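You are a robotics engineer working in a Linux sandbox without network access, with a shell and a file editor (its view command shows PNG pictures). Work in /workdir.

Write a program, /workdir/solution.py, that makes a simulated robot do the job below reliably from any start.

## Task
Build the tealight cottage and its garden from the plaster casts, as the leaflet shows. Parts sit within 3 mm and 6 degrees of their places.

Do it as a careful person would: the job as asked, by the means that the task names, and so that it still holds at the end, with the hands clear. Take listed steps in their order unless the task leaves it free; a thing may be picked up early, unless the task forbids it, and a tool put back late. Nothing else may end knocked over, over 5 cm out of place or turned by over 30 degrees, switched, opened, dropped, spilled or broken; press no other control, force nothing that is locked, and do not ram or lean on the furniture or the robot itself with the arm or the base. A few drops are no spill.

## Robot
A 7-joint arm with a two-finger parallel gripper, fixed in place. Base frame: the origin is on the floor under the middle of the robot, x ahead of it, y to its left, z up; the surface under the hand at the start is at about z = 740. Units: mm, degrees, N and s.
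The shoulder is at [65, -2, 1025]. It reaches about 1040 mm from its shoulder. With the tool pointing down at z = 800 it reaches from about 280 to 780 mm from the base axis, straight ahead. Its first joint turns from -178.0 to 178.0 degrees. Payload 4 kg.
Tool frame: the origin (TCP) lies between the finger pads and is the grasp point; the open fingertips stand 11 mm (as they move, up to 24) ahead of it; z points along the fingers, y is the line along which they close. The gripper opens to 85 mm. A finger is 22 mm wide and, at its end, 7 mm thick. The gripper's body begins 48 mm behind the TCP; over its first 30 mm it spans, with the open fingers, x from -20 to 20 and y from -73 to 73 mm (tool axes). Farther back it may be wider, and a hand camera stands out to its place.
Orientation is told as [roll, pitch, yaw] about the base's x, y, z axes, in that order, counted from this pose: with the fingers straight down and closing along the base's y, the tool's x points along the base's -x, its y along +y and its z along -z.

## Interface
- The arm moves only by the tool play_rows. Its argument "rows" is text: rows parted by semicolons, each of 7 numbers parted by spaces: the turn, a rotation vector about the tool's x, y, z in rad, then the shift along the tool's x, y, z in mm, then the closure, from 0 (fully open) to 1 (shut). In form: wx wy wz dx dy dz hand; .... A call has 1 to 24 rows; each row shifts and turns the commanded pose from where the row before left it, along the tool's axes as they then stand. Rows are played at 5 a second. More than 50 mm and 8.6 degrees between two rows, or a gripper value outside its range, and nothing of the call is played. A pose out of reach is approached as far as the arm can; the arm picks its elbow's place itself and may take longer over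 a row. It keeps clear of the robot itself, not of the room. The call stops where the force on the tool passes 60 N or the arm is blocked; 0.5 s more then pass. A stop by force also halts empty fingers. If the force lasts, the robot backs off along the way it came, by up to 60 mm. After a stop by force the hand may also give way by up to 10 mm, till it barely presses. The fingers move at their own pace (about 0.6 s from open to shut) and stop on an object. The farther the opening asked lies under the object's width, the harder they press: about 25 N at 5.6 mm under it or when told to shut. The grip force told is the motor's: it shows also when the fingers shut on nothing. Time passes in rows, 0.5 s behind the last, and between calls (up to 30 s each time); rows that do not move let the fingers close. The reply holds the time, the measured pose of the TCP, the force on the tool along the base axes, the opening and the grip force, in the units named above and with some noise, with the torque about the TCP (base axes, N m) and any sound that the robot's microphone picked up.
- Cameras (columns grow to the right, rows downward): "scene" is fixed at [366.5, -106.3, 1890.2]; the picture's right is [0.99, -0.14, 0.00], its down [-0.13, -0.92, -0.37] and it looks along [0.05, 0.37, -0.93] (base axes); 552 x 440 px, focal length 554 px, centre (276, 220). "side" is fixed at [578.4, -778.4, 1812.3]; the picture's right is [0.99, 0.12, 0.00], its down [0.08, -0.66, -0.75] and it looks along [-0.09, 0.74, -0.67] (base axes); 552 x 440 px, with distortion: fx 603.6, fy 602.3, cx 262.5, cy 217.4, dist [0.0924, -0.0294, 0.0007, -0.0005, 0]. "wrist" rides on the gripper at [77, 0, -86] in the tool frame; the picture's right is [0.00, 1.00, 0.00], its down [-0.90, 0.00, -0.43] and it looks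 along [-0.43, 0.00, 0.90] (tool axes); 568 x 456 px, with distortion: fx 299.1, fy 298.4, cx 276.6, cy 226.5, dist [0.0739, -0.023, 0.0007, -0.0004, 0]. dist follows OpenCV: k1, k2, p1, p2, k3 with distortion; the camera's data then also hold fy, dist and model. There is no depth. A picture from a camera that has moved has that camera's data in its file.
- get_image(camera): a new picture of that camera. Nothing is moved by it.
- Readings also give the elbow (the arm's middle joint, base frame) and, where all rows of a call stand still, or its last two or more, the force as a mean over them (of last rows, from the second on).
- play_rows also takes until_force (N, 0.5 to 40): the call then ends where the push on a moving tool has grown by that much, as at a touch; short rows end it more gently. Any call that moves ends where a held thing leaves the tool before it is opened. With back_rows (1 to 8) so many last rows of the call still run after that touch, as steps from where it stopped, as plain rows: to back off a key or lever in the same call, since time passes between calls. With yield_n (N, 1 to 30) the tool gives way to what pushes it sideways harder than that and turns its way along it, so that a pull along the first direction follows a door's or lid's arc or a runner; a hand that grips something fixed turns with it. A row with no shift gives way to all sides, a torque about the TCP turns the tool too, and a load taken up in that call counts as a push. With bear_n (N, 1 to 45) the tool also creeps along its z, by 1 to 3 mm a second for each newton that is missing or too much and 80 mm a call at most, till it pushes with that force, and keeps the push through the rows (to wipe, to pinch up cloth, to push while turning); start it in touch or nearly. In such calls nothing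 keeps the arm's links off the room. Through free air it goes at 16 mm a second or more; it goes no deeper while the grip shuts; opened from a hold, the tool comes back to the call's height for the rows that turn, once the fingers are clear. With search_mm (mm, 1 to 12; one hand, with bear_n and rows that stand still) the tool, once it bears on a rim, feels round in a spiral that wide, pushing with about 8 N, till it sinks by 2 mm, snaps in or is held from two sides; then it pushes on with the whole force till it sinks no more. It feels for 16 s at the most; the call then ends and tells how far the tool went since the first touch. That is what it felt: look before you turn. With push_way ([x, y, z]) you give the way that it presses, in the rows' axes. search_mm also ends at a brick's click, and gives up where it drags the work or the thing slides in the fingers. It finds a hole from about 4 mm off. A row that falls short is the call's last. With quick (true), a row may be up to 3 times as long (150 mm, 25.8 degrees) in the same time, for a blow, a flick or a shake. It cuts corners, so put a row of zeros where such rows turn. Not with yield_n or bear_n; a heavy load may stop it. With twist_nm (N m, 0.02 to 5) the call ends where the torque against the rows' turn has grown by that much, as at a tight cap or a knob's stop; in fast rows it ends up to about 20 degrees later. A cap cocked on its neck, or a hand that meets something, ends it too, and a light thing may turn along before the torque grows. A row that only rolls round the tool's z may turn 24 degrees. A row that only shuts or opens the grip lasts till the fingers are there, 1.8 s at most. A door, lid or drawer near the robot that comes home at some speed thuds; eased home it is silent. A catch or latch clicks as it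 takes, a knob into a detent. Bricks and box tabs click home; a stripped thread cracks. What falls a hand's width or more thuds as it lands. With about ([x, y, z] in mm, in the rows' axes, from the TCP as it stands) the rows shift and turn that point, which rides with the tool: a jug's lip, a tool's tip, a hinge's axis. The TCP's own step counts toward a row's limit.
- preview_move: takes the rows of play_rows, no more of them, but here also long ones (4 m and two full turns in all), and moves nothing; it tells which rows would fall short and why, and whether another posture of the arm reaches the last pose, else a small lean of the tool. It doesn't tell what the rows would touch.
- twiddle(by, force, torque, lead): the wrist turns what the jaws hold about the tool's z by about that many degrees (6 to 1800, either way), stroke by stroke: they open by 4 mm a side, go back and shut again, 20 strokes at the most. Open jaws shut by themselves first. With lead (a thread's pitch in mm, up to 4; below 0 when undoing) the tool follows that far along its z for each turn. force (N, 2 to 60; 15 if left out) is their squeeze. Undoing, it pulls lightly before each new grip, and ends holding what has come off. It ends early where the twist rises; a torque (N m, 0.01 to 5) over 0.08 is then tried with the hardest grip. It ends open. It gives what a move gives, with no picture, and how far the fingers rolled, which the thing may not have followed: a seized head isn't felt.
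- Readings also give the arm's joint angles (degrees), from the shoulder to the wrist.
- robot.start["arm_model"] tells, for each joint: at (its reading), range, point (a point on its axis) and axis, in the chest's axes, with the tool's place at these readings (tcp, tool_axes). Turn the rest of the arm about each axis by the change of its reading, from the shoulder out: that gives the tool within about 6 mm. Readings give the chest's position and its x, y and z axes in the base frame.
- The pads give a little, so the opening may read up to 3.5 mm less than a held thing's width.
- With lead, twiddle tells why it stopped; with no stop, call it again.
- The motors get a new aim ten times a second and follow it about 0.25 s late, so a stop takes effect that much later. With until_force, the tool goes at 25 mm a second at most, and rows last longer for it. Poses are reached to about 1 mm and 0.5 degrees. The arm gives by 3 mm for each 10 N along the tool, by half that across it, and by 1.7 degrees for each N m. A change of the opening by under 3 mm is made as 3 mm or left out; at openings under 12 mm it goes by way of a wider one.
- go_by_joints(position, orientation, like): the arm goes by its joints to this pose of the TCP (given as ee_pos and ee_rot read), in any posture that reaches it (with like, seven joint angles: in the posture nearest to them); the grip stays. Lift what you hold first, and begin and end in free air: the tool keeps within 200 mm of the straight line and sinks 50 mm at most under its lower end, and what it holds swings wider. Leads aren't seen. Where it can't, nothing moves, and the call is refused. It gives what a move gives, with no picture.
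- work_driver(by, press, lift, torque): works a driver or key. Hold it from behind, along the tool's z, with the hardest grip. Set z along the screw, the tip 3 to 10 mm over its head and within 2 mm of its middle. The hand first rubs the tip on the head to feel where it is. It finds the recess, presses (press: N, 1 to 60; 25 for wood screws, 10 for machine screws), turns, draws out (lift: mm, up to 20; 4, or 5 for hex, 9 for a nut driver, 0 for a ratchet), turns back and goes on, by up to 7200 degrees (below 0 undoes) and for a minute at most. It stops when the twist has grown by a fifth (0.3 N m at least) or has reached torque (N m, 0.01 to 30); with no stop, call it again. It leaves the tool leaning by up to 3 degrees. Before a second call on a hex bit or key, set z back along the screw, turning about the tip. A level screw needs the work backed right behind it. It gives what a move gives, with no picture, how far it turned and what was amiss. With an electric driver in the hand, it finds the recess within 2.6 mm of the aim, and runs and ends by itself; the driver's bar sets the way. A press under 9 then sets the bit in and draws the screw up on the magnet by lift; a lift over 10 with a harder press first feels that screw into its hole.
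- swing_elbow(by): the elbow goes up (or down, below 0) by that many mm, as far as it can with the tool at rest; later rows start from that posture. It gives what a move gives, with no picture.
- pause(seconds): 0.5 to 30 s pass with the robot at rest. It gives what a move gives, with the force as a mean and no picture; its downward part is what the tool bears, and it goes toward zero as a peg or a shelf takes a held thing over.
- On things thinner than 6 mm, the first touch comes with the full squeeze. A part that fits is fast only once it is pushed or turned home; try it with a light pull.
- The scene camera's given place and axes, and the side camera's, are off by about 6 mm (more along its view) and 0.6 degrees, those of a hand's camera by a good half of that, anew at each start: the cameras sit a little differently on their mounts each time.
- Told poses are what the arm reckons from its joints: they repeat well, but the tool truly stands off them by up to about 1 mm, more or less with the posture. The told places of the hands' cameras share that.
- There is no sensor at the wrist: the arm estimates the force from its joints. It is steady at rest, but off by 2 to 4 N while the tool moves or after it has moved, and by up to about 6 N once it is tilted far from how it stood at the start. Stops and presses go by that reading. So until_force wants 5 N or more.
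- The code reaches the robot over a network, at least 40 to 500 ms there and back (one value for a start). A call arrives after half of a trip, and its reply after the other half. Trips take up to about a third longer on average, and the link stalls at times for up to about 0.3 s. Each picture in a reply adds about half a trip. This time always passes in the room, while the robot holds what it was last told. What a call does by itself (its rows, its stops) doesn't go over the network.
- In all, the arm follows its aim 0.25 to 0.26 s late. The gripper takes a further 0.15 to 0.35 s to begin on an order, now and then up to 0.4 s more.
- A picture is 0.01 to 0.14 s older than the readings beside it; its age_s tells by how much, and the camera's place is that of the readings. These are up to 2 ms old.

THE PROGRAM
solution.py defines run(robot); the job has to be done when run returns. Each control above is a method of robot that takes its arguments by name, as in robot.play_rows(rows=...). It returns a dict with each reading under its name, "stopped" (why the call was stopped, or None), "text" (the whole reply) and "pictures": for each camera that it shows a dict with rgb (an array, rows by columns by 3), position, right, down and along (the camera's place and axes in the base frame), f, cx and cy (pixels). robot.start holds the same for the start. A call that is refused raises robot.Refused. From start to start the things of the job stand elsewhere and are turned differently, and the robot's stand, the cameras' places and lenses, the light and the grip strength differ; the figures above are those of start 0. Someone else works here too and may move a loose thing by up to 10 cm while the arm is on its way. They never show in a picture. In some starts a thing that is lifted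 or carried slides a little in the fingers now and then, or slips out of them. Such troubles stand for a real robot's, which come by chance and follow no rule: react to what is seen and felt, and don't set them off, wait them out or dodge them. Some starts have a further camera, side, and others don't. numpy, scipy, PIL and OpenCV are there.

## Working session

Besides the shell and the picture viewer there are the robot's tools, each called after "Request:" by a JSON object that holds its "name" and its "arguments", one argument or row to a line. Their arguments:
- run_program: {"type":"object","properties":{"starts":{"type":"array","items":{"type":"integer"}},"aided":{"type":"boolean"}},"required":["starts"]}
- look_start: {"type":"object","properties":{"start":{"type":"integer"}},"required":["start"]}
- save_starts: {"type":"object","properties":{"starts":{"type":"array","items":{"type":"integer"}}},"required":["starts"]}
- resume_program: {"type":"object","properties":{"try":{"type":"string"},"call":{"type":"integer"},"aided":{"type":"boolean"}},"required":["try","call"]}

Start 0 reads:
clock: 0.0
ee_pos: [160.5, 430.5, 1041.6]
ee_rot: [-0.1, 0.1, 0.0]
ft_force: [0.0, 0.0, 0.0]
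ft_torque: [0.0, 0.0, 0.0]
opening: 85.2
finger_force: 0.1
joint angles: [72.8, 19.1, -5.3, 84.1, 1.7, 76.9, 101.7]
elbow: [106.1, 130.1, 1423.0]
chest position: [0.1, 0.1, 1024.8]
chest axes: [[1.0, 0.0002, 0.0], [-0.0002, 1.0, 0.0], [0.0, 0.0, 1.0]]
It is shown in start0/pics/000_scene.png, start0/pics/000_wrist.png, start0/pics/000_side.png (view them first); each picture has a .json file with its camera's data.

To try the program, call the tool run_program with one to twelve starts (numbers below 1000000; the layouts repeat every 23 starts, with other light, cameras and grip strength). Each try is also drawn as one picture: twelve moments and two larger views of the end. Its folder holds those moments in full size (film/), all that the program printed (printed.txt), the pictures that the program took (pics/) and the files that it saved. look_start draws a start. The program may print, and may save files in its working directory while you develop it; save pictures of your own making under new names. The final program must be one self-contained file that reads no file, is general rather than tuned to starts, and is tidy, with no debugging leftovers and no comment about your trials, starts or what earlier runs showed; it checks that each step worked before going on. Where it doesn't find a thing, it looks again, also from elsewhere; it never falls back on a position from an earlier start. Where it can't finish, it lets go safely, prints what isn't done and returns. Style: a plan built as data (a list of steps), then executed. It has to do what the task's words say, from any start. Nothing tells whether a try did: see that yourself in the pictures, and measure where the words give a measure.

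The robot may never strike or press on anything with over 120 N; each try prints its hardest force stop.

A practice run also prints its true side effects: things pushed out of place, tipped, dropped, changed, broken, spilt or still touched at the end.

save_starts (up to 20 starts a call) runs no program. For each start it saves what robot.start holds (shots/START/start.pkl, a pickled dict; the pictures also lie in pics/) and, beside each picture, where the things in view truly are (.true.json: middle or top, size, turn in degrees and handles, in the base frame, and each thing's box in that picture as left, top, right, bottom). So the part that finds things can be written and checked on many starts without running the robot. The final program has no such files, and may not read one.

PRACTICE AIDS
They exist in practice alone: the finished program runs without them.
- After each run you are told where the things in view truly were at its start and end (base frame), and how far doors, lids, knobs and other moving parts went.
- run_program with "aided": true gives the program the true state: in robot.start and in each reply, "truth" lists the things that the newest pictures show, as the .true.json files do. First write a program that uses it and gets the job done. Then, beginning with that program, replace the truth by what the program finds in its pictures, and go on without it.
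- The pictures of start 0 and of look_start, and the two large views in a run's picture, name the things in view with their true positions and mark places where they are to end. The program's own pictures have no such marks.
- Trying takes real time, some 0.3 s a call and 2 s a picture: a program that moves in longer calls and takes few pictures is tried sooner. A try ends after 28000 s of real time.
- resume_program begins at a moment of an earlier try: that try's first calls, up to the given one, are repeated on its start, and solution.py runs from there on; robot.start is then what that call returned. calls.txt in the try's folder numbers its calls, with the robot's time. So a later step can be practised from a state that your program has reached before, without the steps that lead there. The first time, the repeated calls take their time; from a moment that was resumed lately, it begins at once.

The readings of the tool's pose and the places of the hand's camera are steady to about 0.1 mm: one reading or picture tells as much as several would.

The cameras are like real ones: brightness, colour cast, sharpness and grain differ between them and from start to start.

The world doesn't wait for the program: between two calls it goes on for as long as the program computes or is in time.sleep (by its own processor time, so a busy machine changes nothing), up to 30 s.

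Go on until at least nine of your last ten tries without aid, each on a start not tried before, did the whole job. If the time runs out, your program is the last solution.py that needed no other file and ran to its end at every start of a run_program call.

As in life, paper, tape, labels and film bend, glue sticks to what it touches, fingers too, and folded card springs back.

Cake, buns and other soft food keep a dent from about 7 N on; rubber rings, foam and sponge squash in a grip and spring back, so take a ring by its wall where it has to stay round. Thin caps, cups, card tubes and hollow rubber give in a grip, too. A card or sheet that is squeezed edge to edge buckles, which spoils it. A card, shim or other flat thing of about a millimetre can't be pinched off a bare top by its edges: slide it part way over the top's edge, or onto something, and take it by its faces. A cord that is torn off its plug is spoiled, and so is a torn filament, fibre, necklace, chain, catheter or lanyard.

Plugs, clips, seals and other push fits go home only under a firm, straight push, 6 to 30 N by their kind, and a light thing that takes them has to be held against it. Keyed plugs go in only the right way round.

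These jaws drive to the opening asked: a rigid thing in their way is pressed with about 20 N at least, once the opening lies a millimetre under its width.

```bash
cd /workdir; ls -laR . | head -50; cat start0/pics/*.json; nproc; free -g; python3 -c "import cv2, scipy, numpy; print(cv2.__version__, scipy.__version__, numpy.__version__)"
```

```text
.:
total 16
drwxr-xr-x  4 agent agent 4096 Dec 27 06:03 .
drwxr-xr-x 22 root  root  4096 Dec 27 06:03 ..
drwxr-xr-x  2 agent agent 4096 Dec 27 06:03 pics
drwxr-xr-x  3 agent agent 4096 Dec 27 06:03 start0

./pics:
total 8
drwxr-xr-x 2 agent agent 4096 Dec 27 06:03 .
drwxr-xr-x 4 agent agent 4096 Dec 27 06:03 ..

./start0:
total 12
drwxr-xr-x 3 agent agent 4096 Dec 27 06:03 .
drwxr-xr-x 4 agent agent 4096 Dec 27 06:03 ..
drwxr-xr-x 2 agent agent 4096 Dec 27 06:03 pics

./start0/pics:
total 1100
drwxr-xr-x 2 agent agent   4096 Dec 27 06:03 .
drwxr-xr-x 3 agent agent   4096 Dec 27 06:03 ..
-rw-r--r-- 1 agent agent    195 Jan  1  1970 000_scene.json
-rw-r--r-- 1 agent agent 339512 Jan  1  1970 000_scene.png
-rw-r--r-- 1 agent agent    275 Jan  1  1970 000_side.json
-rw-r--r-- 1 agent agent 381840 Jan  1  1970 000_side.png
-rw-r--r-- 1 agent agent    269 Jan  1  1970 000_wrist.json
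-rw-r--r-- 1 agent agent 378781 Jan  1  1970 000_wrist.png
{"position": [366.5, -106.3, 1890.2], "right": [0.9908, -0.1351, 0.0], "down": [-0.1254, -0.92, -0.3713], "along": [0.0502, 0.3679, -0.9285], "f": 553.7, "cx": 276.0, "cy": 220.0, "age_s": 0.033}{"position": [578.4, -778.4, 1812.3], "right": [0.9926, 0.1214, 0.0], "down": [0.0809, -0.6609, -0.7461], "along": [-0.0906, 0.7406, -0.6658], "f": 603.6, "cx": 262.5, "cy": 217.4, "fy": 602.3, "dist": [0.0924, -0.0294, 0.0007, -0.0005, 0], "model": "radial", "age_s": 0.032}{"position": [84.4, 430.4, 1128.5], "right": [0.0007, 1.0, -0.001], "down": [0.9033, -0.0001, 0.429], "along": [0.429, -0.0012, -0.9033], "f": 299.1, "cx": 276.6, "cy": 226.5, "fy": 298.4, "dist": [0.0739, -0.023, 0.0007, -0.0004, 0], "model": "radial", "age_s": 0.042}2
               total        used        free      shared  buff/cache   available
Mem:               3           0           3           0           0           3
Swap:              0           0           0
4.12.0 1.16.1 2.3.5
```

View /workdir/start0/pics/000_scene.png

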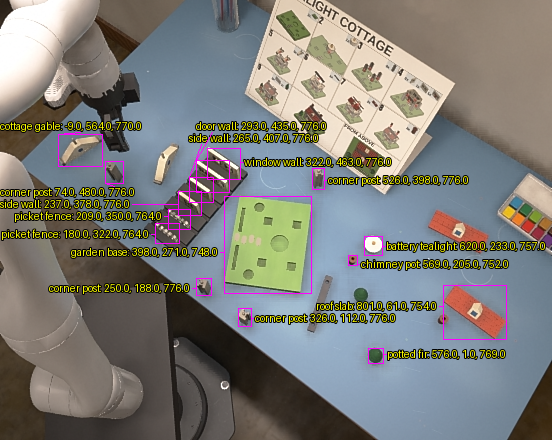

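View /workdir/start0/pics/000_wrist.png

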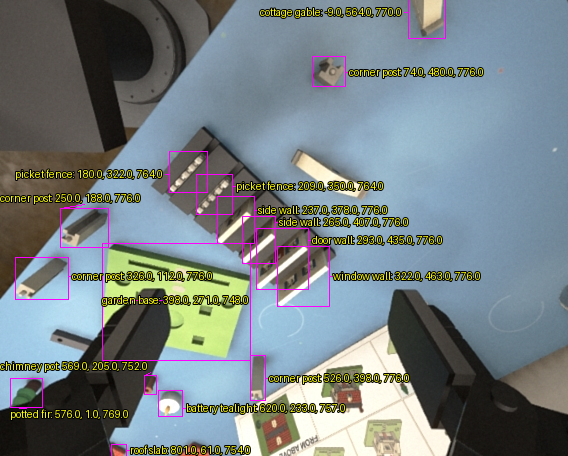

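View /workdir/start0/pics/000_side.png

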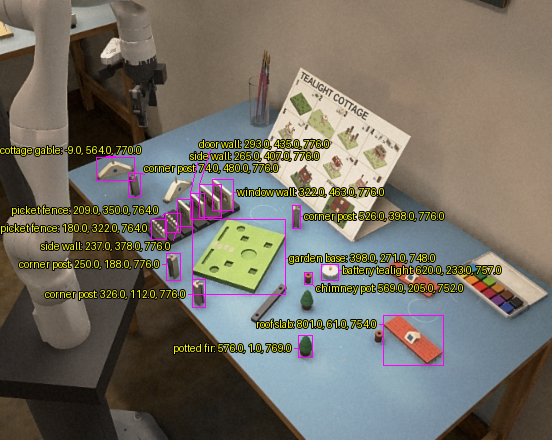

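Request:
{"name": "save_starts", "arguments": {
  "starts": [0,1,2,3,4,5,6,7,8,9,10,11,12,13,14,15,16,17,18,19]
}}

```text
shots/0: start.pkl, pics/000_scene.true.json, pics/000_wrist.true.json, pics/000_side.true.json
shots/1: start.pkl, pics/000_scene.true.json, pics/000_wrist.true.json, pics/000_side.true.json
shots/2: start.pkl, pics/000_scene.true.json, pics/000_wrist.true.json, pics/000_side.true.json
shots/3: start.pkl, pics/000_scene.true.json, pics/000_wrist.true.json, pics/000_side.true.json
shots/4: start.pkl, pics/000_scene.true.json, pics/000_wrist.true.json, pics/000_side.true.json
shots/5: start.pkl, pics/000_scene.true.json, pics/000_wrist.true.json, pics/000_side.true.json
shots/6: start.pkl, pics/000_scene.true.json, pics/000_wrist.true.json, pics/000_side.true.json
shots/7: start.pkl, pics/000_scene.true.json, pics/000_wrist.true.json, pics/000_side.true.json
shots/8: start.pkl, pics/000_scene.true.json, pics/000_wrist.true.json, pics/000_side.true.json
shots/9: start.pkl, pics/000_scene.true.json, pics/000_wrist.true.json, pics/000_side.true.json
shots/10: start.pkl, pics/000_scene.true.json, pics/000_wrist.true.json, pics/000_side.true.json
shots/11: start.pkl, pics/000_scene.true.json, pics/000_wrist.true.json, pics/000_side.true.json
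shots/12: start.pkl, pics/000_scene.true.json, pics/000_wrist.true.json, pics/000_side.true.json
shots/13: start.pkl, pics/000_scene.true.json, pics/000_wrist.true.json, pics/000_side.true.json
shots/14: start.pkl, pics/000_scene.true.json, pics/000_wrist.true.json, pics/000_side.true.json
shots/15: start.pkl, pics/000_scene.true.json, pics/000_wrist.true.json, pics/000_side.true.json
shots/16: start.pkl, pics/000_scene.true.json, pics/000_wrist.true.json, pics/000_side.true.json
shots/17: start.pkl, pics/000_scene.true.json, pics/000_wrist.true.json, pics/000_side.true.json
shots/18: start.pkl, pics/000_scene.true.json, pics/000_wrist.true.json, pics/000_side.true.json
shots/19: start.pkl, pics/000_scene.true.json, pics/000_wrist.true.json, pics/000_side.true.json
```

Request:
{"name": "save_starts", "arguments": {
  "starts": [20,21,22,23,24,25,26,27,28,29,30,31,32,33,34,35,36,37,38,39]
}}

```text
shots/20: start.pkl, pics/000_scene.true.json, pics/000_wrist.true.json, pics/000_side.true.json
shots/21: start.pkl, pics/000_scene.true.json, pics/000_wrist.true.json, pics/000_side.true.json
shots/22: start.pkl, pics/000_scene.true.json, pics/000_wrist.true.json, pics/000_side.true.json
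shots/23: start.pkl, pics/000_scene.true.json, pics/000_wrist.true.json, pics/000_side.true.json
shots/24: start.pkl, pics/000_scene.true.json, pics/000_wrist.true.json, pics/000_side.true.json
shots/25: start.pkl, pics/000_scene.true.json, pics/000_wrist.true.json, pics/000_side.true.json
shots/26: start.pkl, pics/000_scene.true.json, pics/000_wrist.true.json, pics/000_side.true.json
shots/27: start.pkl, pics/000_scene.true.json, pics/000_wrist.true.json, pics/000_side.true.json
shots/28: start.pkl, pics/000_scene.true.json, pics/000_wrist.true.json, pics/000_side.true.json
shots/29: start.pkl, pics/000_scene.true.json, pics/000_wrist.true.json, pics/000_side.true.json
shots/30: start.pkl, pics/000_scene.true.json, pics/000_wrist.true.json, pics/000_side.true.json
shots/31: start.pkl, pics/000_scene.true.json, pics/000_wrist.true.json, pics/000_side.true.json
shots/32: start.pkl, pics/000_scene.true.json, pics/000_wrist.true.json, pics/000_side.true.json
shots/33: start.pkl, pics/000_scene.true.json, pics/000_wrist.true.json, pics/000_side.true.json
shots/34: start.pkl, pics/000_scene.true.json, pics/000_wrist.true.json, pics/000_side.true.json
shots/35: start.pkl, pics/000_scene.true.json, pics/000_wrist.true.json, pics/000_side.true.json
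shots/36: start.pkl, pics/000_scene.true.json, pics/000_wrist.true.json, pics/000_side.true.json
shots/37: start.pkl, pics/000_scene.true.json, pics/000_wrist.true.json, pics/000_side.true.json
shots/38: start.pkl, pics/000_scene.true.json, pics/000_wrist.true.json, pics/000_side.true.json
shots/39: start.pkl, pics/000_scene.true.json, pics/000_wrist.true.json, pics/000_side.true.json
```

```bash
cd /workdir; ls -la shots/0 shots/0/pics; cat shots/0/pics/000_scene.true.json; python3 -c "
import pickle
s=pickle.load(open('shots/0/start.pkl','rb'))
for k,v in s.items():
    if k!='pictures': print(k,v)
for k,v in s['pictures'].items(): print(k,{a:(b if a!='rgb' else b.shape) for a,b in v.items()})
"; pip list 2>/dev/null
```

```text
shots/0:
total 2200
drwxr-xr-x  3 agent agent    4096 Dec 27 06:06 .
drwxr-xr-x 42 agent agent    4096 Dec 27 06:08 ..
drwxr-xr-x  2 agent agent    4096 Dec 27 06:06 pics
-rw-r--r--  1 agent agent 2237551 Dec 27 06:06 start.pkl

shots/0/pics:
total 1088
drwxr-xr-x 2 agent agent   4096 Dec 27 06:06 .
drwxr-xr-x 3 agent agent   4096 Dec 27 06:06 ..
-rw-r--r-- 1 agent agent    195 Jan  1  1970 000_scene.json
-rw-r--r-- 1 agent agent 327667 Jan  1  1970 000_scene.png
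-rw-r--r-- 1 agent agent   2741 Jan  1  1970 000_scene.true.json
-rw-r--r-- 1 agent agent    275 Jan  1  1970 000_side.json
-rw-r--r-- 1 agent agent 379428 Jan  1  1970 000_side.png
-rw-r--r-- 1 agent agent   2741 Jan  1  1970 000_side.true.json
-rw-r--r-- 1 agent agent    269 Jan  1  1970 000_wrist.json
-rw-r--r-- 1 agent agent 369106 Jan  1  1970 000_wrist.png
-rw-r--r-- 1 agent agent   2733 Jan  1  1970 000_wrist.true.json
{"time_s": 0.0, "things": [{"name": "garden base", "centre": [398.0, 271.0, 748.0], "size": [200.0, 162.0, 16.0], "yaw": -106.0, "tilt": 0, "foot_top_z": [740.0, 756.0], "box": [224, 196, 311, 293]}, {"name": "battery tealight", "centre": [620.0, 233.0, 757.0], "size": [38.0, 38.0, 34.0], "yaw": -88.0, "tilt": 0, "foot_top_z": [740.0, 774.0], "box": [364, 236, 382, 255]}, {"name": "corner post", "centre": [326.0, 112.0, 776.0], "size": [18.0, 18.0, 72.0], "yaw": -40.0, "tilt": 0, "foot_top_z": [740.0, 812.0], "box": [238, 308, 251, 326]}, {"name": "corner post", "centre": [250.0, 188.0, 776.0], "size": [18.0, 18.0, 72.0], "yaw": 152.0, "tilt": 0, "foot_top_z": [740.0, 812.0], "box": [196, 278, 211, 295]}, {"name": "corner post", "centre": [526.0, 398.0, 776.0], "size": [18.0, 18.0, 72.0], "yaw": -84.0, "tilt": 0, "foot_top_z": [740.0, 812.0], "box": [312, 168, 324, 189]}, {"name": "corner post", "centre": [74.0, 480.0, 776.0], "size": [18.0, 18.0, 72.0], "yaw": 148.0, "tilt": 0, "foot_top_z": [740.0, 812.0], "box": [105, 161, 123, 183]}, {"name": "picket fence", "centre": [180.0, 322.0, 764.0], "size": [56.0, 7.0, 32.0], "yaw": -45.0, "tilt": 0, "foot_top_z": [748.0, 780.0], "box": [155, 223, 179, 243]}, {"name": "picket fence", "centre": [209.0, 350.0, 764.0], "size": [56.0, 7.0, 32.0], "yaw": -45.0, "tilt": 0, "foot_top_z": [748.0, 780.0], "box":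 [168, 209, 190, 229]}, {"name": "side wall", "centre": [237.0, 378.0, 776.0], "size": [53.0, 7.0, 56.0], "yaw": -45.0, "tilt": 0, "foot_top_z": [748.0, 803.0], "box": [178, 191, 201, 215]}, {"name": "side wall", "centre": [265.0, 407.0, 776.0], "size": [53.0, 7.0, 56.0], "yaw": -45.0, "tilt": 0, "foot_top_z": [748.0, 803.0], "box": [189, 177, 213, 202]}, {"name": "door wall", "centre": [293.0, 435.0, 776.0], "size": [85.0, 7.0, 56.0], "yaw": -45.0, "tilt": 0, "foot_top_z": [748.0, 803.0], "box": [196, 160, 229, 192]}, {"name": "window wall", "centre": [322.0, 463.0, 776.0], "size": [85.0, 7.0, 56.0], "yaw": -45.0, "tilt": 0, "foot_top_z": [748.0, 803.0], "box": [207, 148, 240, 179]}, {"name": "cottage gable", "centre": [-9.0, 564.0, 770.0], "size": [18.0, 106.0, 59.0], "yaw": -60.0, "tilt": 0, "foot_top_z": [740.0, 799.0], "box": [58, 134, 102, 166]}, {"name": "roof slab", "centre": [801.0, 61.0, 754.0], "size": [124.0, 46.0, 27.0], "yaw": -47.0, "tilt": 0, "foot_top_z": [740.0, 767.0], "box": [443, 285, 506, 339]}, {"name": "chimney pot", "centre": [569.0, 205.0, 752.0], "size": [18.0, 18.0, 24.0], "yaw": -111.0, "tilt": 0, "foot_top_z": [740.0, 764.0], "box": [348, 255, 357, 265]}, {"name": "potted fir", "centre": [576.0, 1.0, 769.0], "size": [30.0, 30.0, 59.0], "yaw": -29.0, "tilt": 0, "foot_top_z": [740.0, 799.0], "box": [368, 348, 383, 363]}]}stopped None
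text clock: 0.0
ee_pos: [160.5, 430.5, 1041.6]
ee_rot: [-0.1, 0.1, 0.0]
ft_force: [0.0, 0.0, 0.0]
ft_torque: [0.0, 0.0, 0.0]
opening: 85.2
finger_force: 0.1
joint angles: [72.8, 19.1, -5.3, 84.1, 1.7, 76.9, 101.7]
elbow: [106.1, 130.1, 1423.0]
chest position: [0.1, 0.1, 1024.8]
chest axes: [[1.0, 0.0002, 0.0], [-0.0002, 1.0, 0.0], [0.0, 0.0, 1.0]]
clock 0.0
ee_pos [160.5, 430.5, 1041.6]
ee_rot [-0.1, 0.1, 0.0]
ft_force [0.0, 0.0, 0.0]
ft_torque [0.0, 0.0, 0.0]
opening 85.2
finger_force 0.1
joint angles [72.8, 19.1, -5.3, 84.1, 1.7, 76.9, 101.7]
elbow [106.1, 130.1, 1423.0]
chest position [0.1, 0.1, 1024.8]
chest axes [[1.0, 0.0002, 0.0], [-0.0002, 1.0, 0.0], [0.0, 0.0, 1.0]]
arm_model {'at': [72.85, 19.12, -5.35, 84.11, 1.74, 76.93, 101.66], 'range': [[-175.0, 175.0], [-126.0, 126.0], [-175.0, 175.0], [2.0, 145.0], [-175.0, 175.0], [-117.0, 117.0], [-175.0, 175.0]], 'point': [[60.0, 0.0, -128.4], [65.1, -1.6, 0.0], [91.5, 62.4, 198.8], [105.6, 129.5, 397.7], [140.5, 329.6, 350.6], [161.3, 430.7, 326.5], [160.9, 430.6, 159.0]], 'axis': [[0.0, 0.0, 1.0], [-0.9555, 0.2949, 0.0], [-0.0966, -0.313, -0.9448], [-0.9773, 0.2095, 0.0305], [-0.1973, -0.9536, 0.2274], [-0.9792, 0.2029, 0.001], [0.0012, 0.001, 1.0]], 'slides': [False, False, False, False, False, False, False], 'tcp': [160.7, 430.4, 17.0], 'tool_axes': [[-1.0, 0.0008, 0.0013], [0.0007, 1.0, -0.001], [-0.0012, -0.001, -1.0]]}
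scene {'position': array([ 366.5, -106.3, 1890.2]), 'right': array([ 0.9908, -0.1351,  0.    ]), 'down': array([-0.1254, -0.92  , -0.3713]), 'along': array([ 0.0502,  0.3679, -0.9285]), 'f': 553.7, 'cx': 276.0, 'cy': 220.0, 'age_s': 0.033, 'rgb': (440, 552, 3)}
wrist {'position': array([  84.4,  430.4, 1128.5]), 'right': array([ 7.e-04,  1.e+00, -1.e-03]), 'down': array([ 9.033e-01, -1.000e-04,  4.290e-01]), 'along': array([ 0.429 , -0.0012, -0.9033]), 'f': 299.1, 'cx': 276.6, 'cy': 226.5, 'fy': 298.4, 'dist': array([ 0.0739, -0.023 ,  0.0007, -0.0004,  0.    ]), 'model': 'radial', 'age_s': 0.042, 'rgb': (456, 568, 3)}
side {'position': array([ 578.4, -778.4, 1812.3]), 'right': array([0.9926, 0.1214, 0.    ]), 'down': array([ 0.0809, -0.6609, -0.7461]), 'along': array([-0.0906,  0.7406, -0.6658]), 'f': 603.6, 'cx': 262.5, 'cy': 217.4, 'fy': 602.3, 'dist': array([ 0.0924, -0.0294,  0.0007, -0.0005,  0.    ]), 'model': 'radial', 'age_s': 0.032, 'rgb': (440, 552, 3)}
```

```bash
cd /workdir; mkdir -p dev view; python3 -c "
import pickle,cv2,numpy as np,json
ims=[]
for i in range(40):
    s=pickle.load(open(f'shots/{i}/start.pkl','rb'))
    print(i,list(s['pictures']),s['ee_pos'],s['ee_rot'],s['joint angles'],s['pictures']['scene']['position'],s['pictures']['scene']['along'],s['pictures']['scene']['f'],s['pictures']['wrist']['f'],s['pictures']['wrist']['rgb'].shape)
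    im=s['pictures']['scene']['rgb'][:,:,::-1].copy()
    cv2.putText(im,str(i),(10,30),0,1,(0,255,255),2)
    ims.append(im)
for k in range(4):
    cv2.imwrite(f'view/m{k}.png',np.vstack([np.hstack(ims[6*k:6*k+3]),np.hstack(ims[6*k+3:6*k+6])]))
"
```

```text
0 ['scene', 'wrist', 'side'] [160.5, 430.5, 1041.6] [-0.1, 0.1, 0.0] [72.8, 19.1, -5.3, 84.1, 1.7, 76.9, 101.7] [ 366.5 -106.3 1890.2] [ 0.0502  0.3679 -0.9285] 553.7 299.1 (456, 568, 3)
1 ['scene', 'wrist', 'side'] [414.6, 239.4, 1067.9] [0.0, 0.0, 0.0] [15.3, 18.3, -26.1, 82.4, 8.0, 81.1, 138.5] [ 293.8  111.5 1855.9] [ 0.0747  0.2646 -0.9615] 503.3 299.1 (456, 568, 3)
2 ['scene', 'wrist', 'side'] [322.5, 272.9, 1041.7] [0.0, 0.1, 0.1] [40.5, 10.8, -6.5, 95.4, 1.2, 73.9, 132.9] [  69.8 -182.1 1916.1] [ 0.3198  0.2174 -0.9222] 422.6 299.1 (456, 568, 3)
3 ['scene', 'wrist', 'side'] [404.1, 295.4, 993.3] [0.0, 0.0, 0.1] [33.8, 22.8, -9.7, 88.1, 4.0, 69.4, 135.9] [ 139.8  211.6 1898.6] [ 0.1643  0.1708 -0.9715] 468.4 299.1 (456, 568, 3)
4 ['scene', 'wrist', 'side'] [38.3, 465.0, 1017.6] [0.1, 0.0, 0.0] [92.4, 22.7, -0.1, 83.2, 0.0, 74.0, 87.5] [ 278.6  -36.6 1852.1] [ 0.1261  0.3009 -0.9453] 507.6 299.1 (456, 568, 3)
5 ['scene', 'wrist', 'side'] [480.8, 117.8, 1038.9] [0.0, 0.0, 0.1] [-23.3, 30.8, -63.8, 84.3, 27.6, 82.0, 139.0] [ 326.9  274.3 1838.5] [ 0.1108  0.1944 -0.9746] 469.7 299.1 (456, 568, 3)
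6 ['scene', 'wrist', 'side'] [217.4, 430.0, 983.6] [0.1, 0.0, 0.0] [69.1, 23.3, -0.9, 88.8, 0.4, 67.8, 109.9] [ 568.4   14.  1816.2] [-0.114   0.3083 -0.9444] 357.5 299.1 (456, 568, 3)
7 ['scene', 'wrist', 'side'] [123.2, 442.8, 1026.1] [0.1, -0.1, 0.0] [79.6, 20.1, -3.0, 85.5, 1.2, 74.3, 97.2] [ 319.4   -3.6 1875.5] [ 0.1079  0.3079 -0.9453] 538.4 299.1 (456, 568, 3)
8 ['scene', 'wrist', 'side'] [-4.1, 376.3, 1066.5] [0.0, 0.0, 0.1] [95.5, 10.2, -4.8, 91.3, 0.9, 78.4, 79.6] [ 312.7  -64.6 1846.8] [ 0.0936  0.3453 -0.9338] 435.0 299.1 (456, 568, 3)
9 ['scene', 'wrist', 'side'] [183.5, 422.9, 995.0] [0.1, 0.0, 0.0] [73.2, 20.5, -0.5, 90.8, 0.2, 68.6, 106.3] [ 448.   -93.  1823.1] [-0.0549  0.3478 -0.936 ] 404.9 299.1 (456, 568, 3)
10 ['scene', 'wrist', 'side'] [341.6, 308.0, 996.8] [0.0, 0.1, 0.0] [45.9, 17.6, -1.9, 94.8, 0.6, 67.6, 132.0] [ 272.8  538.4 2166.7] [ 0.058  -0.1786 -0.9822] 593.0 299.1 (456, 568, 3)
11 ['scene', 'wrist', 'side'] [514.4, 175.2, 991.9] [0.0, 0.0, 0.0] [-5.4, 33.6, -45.1, 80.7, 23.9, 75.4, 139.2] [ 343.6 -116.4 2155.6] [ 0.0143  0.3441 -0.9388] 604.4 299.1 (456, 568, 3)
12 ['scene', 'wrist', 'side'] [356.8, 290.2, 1041.8] [0.0, -0.1, -0.1] [41.2, 15.3, -4.0, 89.3, 1.1, 75.2, 134.6] [  76.    53.5 2225.1] [ 0.2356  0.1454 -0.9609] 604.4 299.1 (456, 568, 3)
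13 ['scene', 'wrist', 'side'] [348.4, 300.4, 1064.8] [0.0, 0.0, 0.0] [45.7, 14.8, -0.4, 85.7, 0.1, 79.5, 133.9] [  59.7  117.1 2192.5] [ 0.2332  0.2061 -0.9503] 604.4 299.1 (456, 568, 3)
14 ['scene', 'wrist', 'side'] [159.7, 418.3, 1085.3] [0.0, 0.0, 0.1] [76.6, 16.2, 0.3, 80.0, -0.1, 83.8, 103.8] [ 492.7  -33.8 1791. ] [-0.1521  0.3261 -0.933 ] 383.8 299.1 (456, 568, 3)
15 ['scene', 'wrist', 'side'] [262.9, 376.9, 1058.9] [0.1, 0.0, 0.1] [60.0, 16.5, -2.0, 84.5, 0.5, 79.0, 118.0] [ 408.9  429.5 1927.6] [-0.0493 -0.0358 -0.9981] 463.8 299.1 (456, 568, 3)
16 ['scene', 'wrist', 'side'] [303.2, 346.4, 1086.6] [0.0, 0.0, 0.0] [53.7, 15.3, -1.4, 81.1, 0.4, 83.6, 124.8] [ -71.9  444.  1780.5] [ 0.299  -0.0051 -0.9542] 364.6 299.1 (456, 568, 3)
17 ['scene', 'wrist', 'side'] [326.8, 323.2, 1076.5] [0.0, 0.0, 0.0] [49.6, 14.9, -0.9, 83.4, 0.3, 81.7, 129.5] [ 307.2  -96.1 1859.8] [ 0.1455  0.298  -0.9434] 495.2 299.1 (456, 568, 3)
18 ['scene', 'wrist', 'side'] [306.5, 407.4, 1022.1] [0.0, -0.1, 0.0] [55.3, 24.3, -5.3, 80.1, 2.3, 75.8, 119.3] [ 402.  -104.2 1797.8] [-0.0027  0.3694 -0.9293] 488.9 299.1 (456, 568, 3)
19 ['scene', 'wrist', 'side'] [450.6, 92.1, 1088.5] [0.0, 0.0, 0.0] [-32.5, 25.7, -70.8, 83.2, 24.2, 88.0, 142.7] [  42.4  239.  1809.6] [ 0.3348  0.0961 -0.9374] 509.9 299.1 (456, 568, 3)
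20 ['scene', 'wrist', 'side'] [545.0, -103.3, 982.0] [0.0, 0.0, 0.0] [13.5, 32.0, 42.7, 82.2, -21.9, 74.2, -149.2] [ 299.3   25.8 1842.3] [ 0.1959  0.1411 -0.9704] 485.3 299.1 (456, 568, 3)
21 ['scene', 'wrist', 'side'] [232.6, 396.4, 982.3] [0.0, -0.1, 0.0] [61.5, 20.4, -6.7, 93.7, 2.6, 65.9, 111.1] [ 453.7  418.2 1871.7] [-0.1559 -0.0676 -0.9855] 470.7 299.1 (456, 568, 3)
22 ['scene', 'wrist', 'side'] [370.6, 272.7, 1019.1] [0.0, 0.0, -0.1] [33.7, 16.4, -9.8, 92.5, 2.9, 71.4, 135.9] [  80.2   27.9 2182.9] [ 0.2695  0.2114 -0.9395] 604.4 299.1 (456, 568, 3)
23 ['scene', 'wrist', 'side'] [62.6, 425.8, 1067.4] [0.0, 0.0, 0.0] [89.2, 16.0, -0.3, 83.6, 0.1, 80.4, 90.5] [ 310.7  -32.2 1913.4] [ 0.1008  0.3172 -0.943 ] 524.5 299.1 (456, 568, 3)
24 ['scene', 'wrist', 'side'] [256.1, 382.0, 1036.9] [0.0, 0.0, 0.0] [60.8, 17.4, -2.5, 87.4, 0.8, 75.2, 116.6] [ 657.8  438.9 1821.5] [-0.2715 -0.0945 -0.9578] 487.7 299.1 (456, 568, 3)
25 ['scene', 'wrist', 'side'] [292.9, 381.6, 1013.3] [0.1, -0.1, 0.0] [57.4, 20.5, -1.6, 87.3, 0.6, 72.0, 121.0] [2.7180e+02 1.6000e+00 1.9822e+03] [ 0.1891  0.0741 -0.9792] 419.4 299.1 (456, 568, 3)
26 ['scene', 'wrist', 'side'] [-29.4, 459.0, 1019.4] [0.0, 0.0, 0.0] [94.0, 23.5, -10.3, 82.1, 4.2, 74.7, 75.4] [ 280.7  170.3 1912.6] [ 0.0922  0.2314 -0.9685] 465.7 299.1 (456, 568, 3)
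27 ['scene', 'wrist', 'side'] [513.5, 286.7, 978.3] [0.0, 0.0, 0.0] [25.3, 34.6, -12.5, 71.8, 7.3, 74.4, 142.4] [ 471.2  383.  1890.6] [-0.1038 -0.0796 -0.9914] 467.5 299.1 (456, 568, 3)
28 ['scene', 'wrist', 'side'] [-52.4, 456.5, 997.2] [-0.1, 0.0, 0.1] [94.9, 25.1, -13.3, 84.2, 5.9, 71.4, 71.2] [ 199.   261.1 1834.8] [ 0.177   0.1079 -0.9783] 481.1 299.1 (456, 568, 3)
29 ['scene', 'wrist', 'side'] [454.1, 76.2, 1060.9] [0.0, -0.2, -0.1] [-25.1, 18.9, -49.4, 88.0, 14.5, 79.6, 154.5] [ 451.9   67.4 1844.3] [-0.0322  0.2625 -0.9644] 390.0 299.1 (456, 568, 3)
30 ['scene', 'wrist', 'side'] [181.2, 423.3, 1041.0] [0.1, 0.1, 0.0] [72.9, 18.7, -1.3, 84.8, 0.3, 76.5, 105.8] [ 331.4   28.  1885.6] [ 0.0928  0.268  -0.9589] 538.7 299.1 (456, 568, 3)
31 ['scene', 'wrist', 'side'] [494.0, 197.4, 1028.5] [0.0, 0.0, 0.0] [2.5, 28.2, -35.8, 78.2, 16.4, 78.8, 141.9] [ 339.8   38.2 1877.7] [ 0.0671  0.2567 -0.9641] 438.0 299.1 (456, 568, 3)
32 ['scene', 'wrist', 'side'] [542.0, 40.4, 978.5] [0.0, 0.0, 0.0] [-27.9, 38.9, -58.5, 82.7, 33.3, 76.9, 147.6] [ 323.5  189.8 1887.1] [ 0.0784  0.2192 -0.9725] 460.4 299.1 (456, 568, 3)
33 ['scene', 'wrist', 'side'] [83.7, 452.1, 998.8] [0.0, 0.0, 0.0] [84.6, 22.1, -3.2, 87.8, 1.3, 70.2, 91.9] [ 245.3  -22.3 1836.3] [ 0.0941  0.2531 -0.9628] 492.1 299.1 (456, 568, 3)
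34 ['scene', 'wrist', 'side'] [522.9, 134.0, 1087.7] [0.0, 0.0, 0.0] [-10.7, 30.8, -49.6, 67.6, 23.0, 91.2, 146.0] [  28.7  500.7 1816.8] [ 0.2623 -0.0714 -0.9624] 395.7 299.1 (456, 568, 3)
35 ['scene', 'wrist', 'side'] [175.2, 443.8, 1018.1] [0.0, 0.0, 0.0] [75.9, 21.8, 0.9, 84.4, -0.3, 73.7, 105.0] [ 353.8 -115.6 1864. ] [ 0.0338  0.2647 -0.9637] 517.2 299.1 (456, 568, 3)
36 ['scene', 'wrist', 'side'] [501.3, 209.9, 991.5] [0.0, 0.0, 0.1] [3.3, 31.6, -36.6, 80.5, 19.0, 74.1, 139.0] [  77.1  217.9 1843.9] [ 0.2562  0.1927 -0.9472] 489.8 299.1 (456, 568, 3)
37 ['scene', 'wrist', 'side'] [288.2, 338.8, 984.5] [0.0, 0.2, 0.0] [52.2, 17.3, -4.7, 97.7, 1.4, 65.1, 122.8] [  48.9   29.7 2147.1] [ 0.2536  0.2553 -0.933 ] 604.4 299.1 (456, 568, 3)
38 ['scene', 'wrist', 'side'] [11.4, 459.9, 1031.1] [0.0, 0.0, 0.0] [95.3, 21.9, -0.8, 81.9, 0.3, 76.2, 83.9] [ 137.8  -43.7 2220.1] [ 0.1772  0.2922 -0.9398] 604.4 299.1 (456, 568, 3)
39 ['scene', 'wrist', 'side'] [15.5, 459.5, 1016.4] [0.0, 0.0, 0.0] [95.3, 22.3, 0.0, 83.9, 0.0, 73.8, 84.6] [ 227.3   59.1 1811.7] [ 0.105   0.3311 -0.9377] 552.4 299.1 (456, 568, 3)
```

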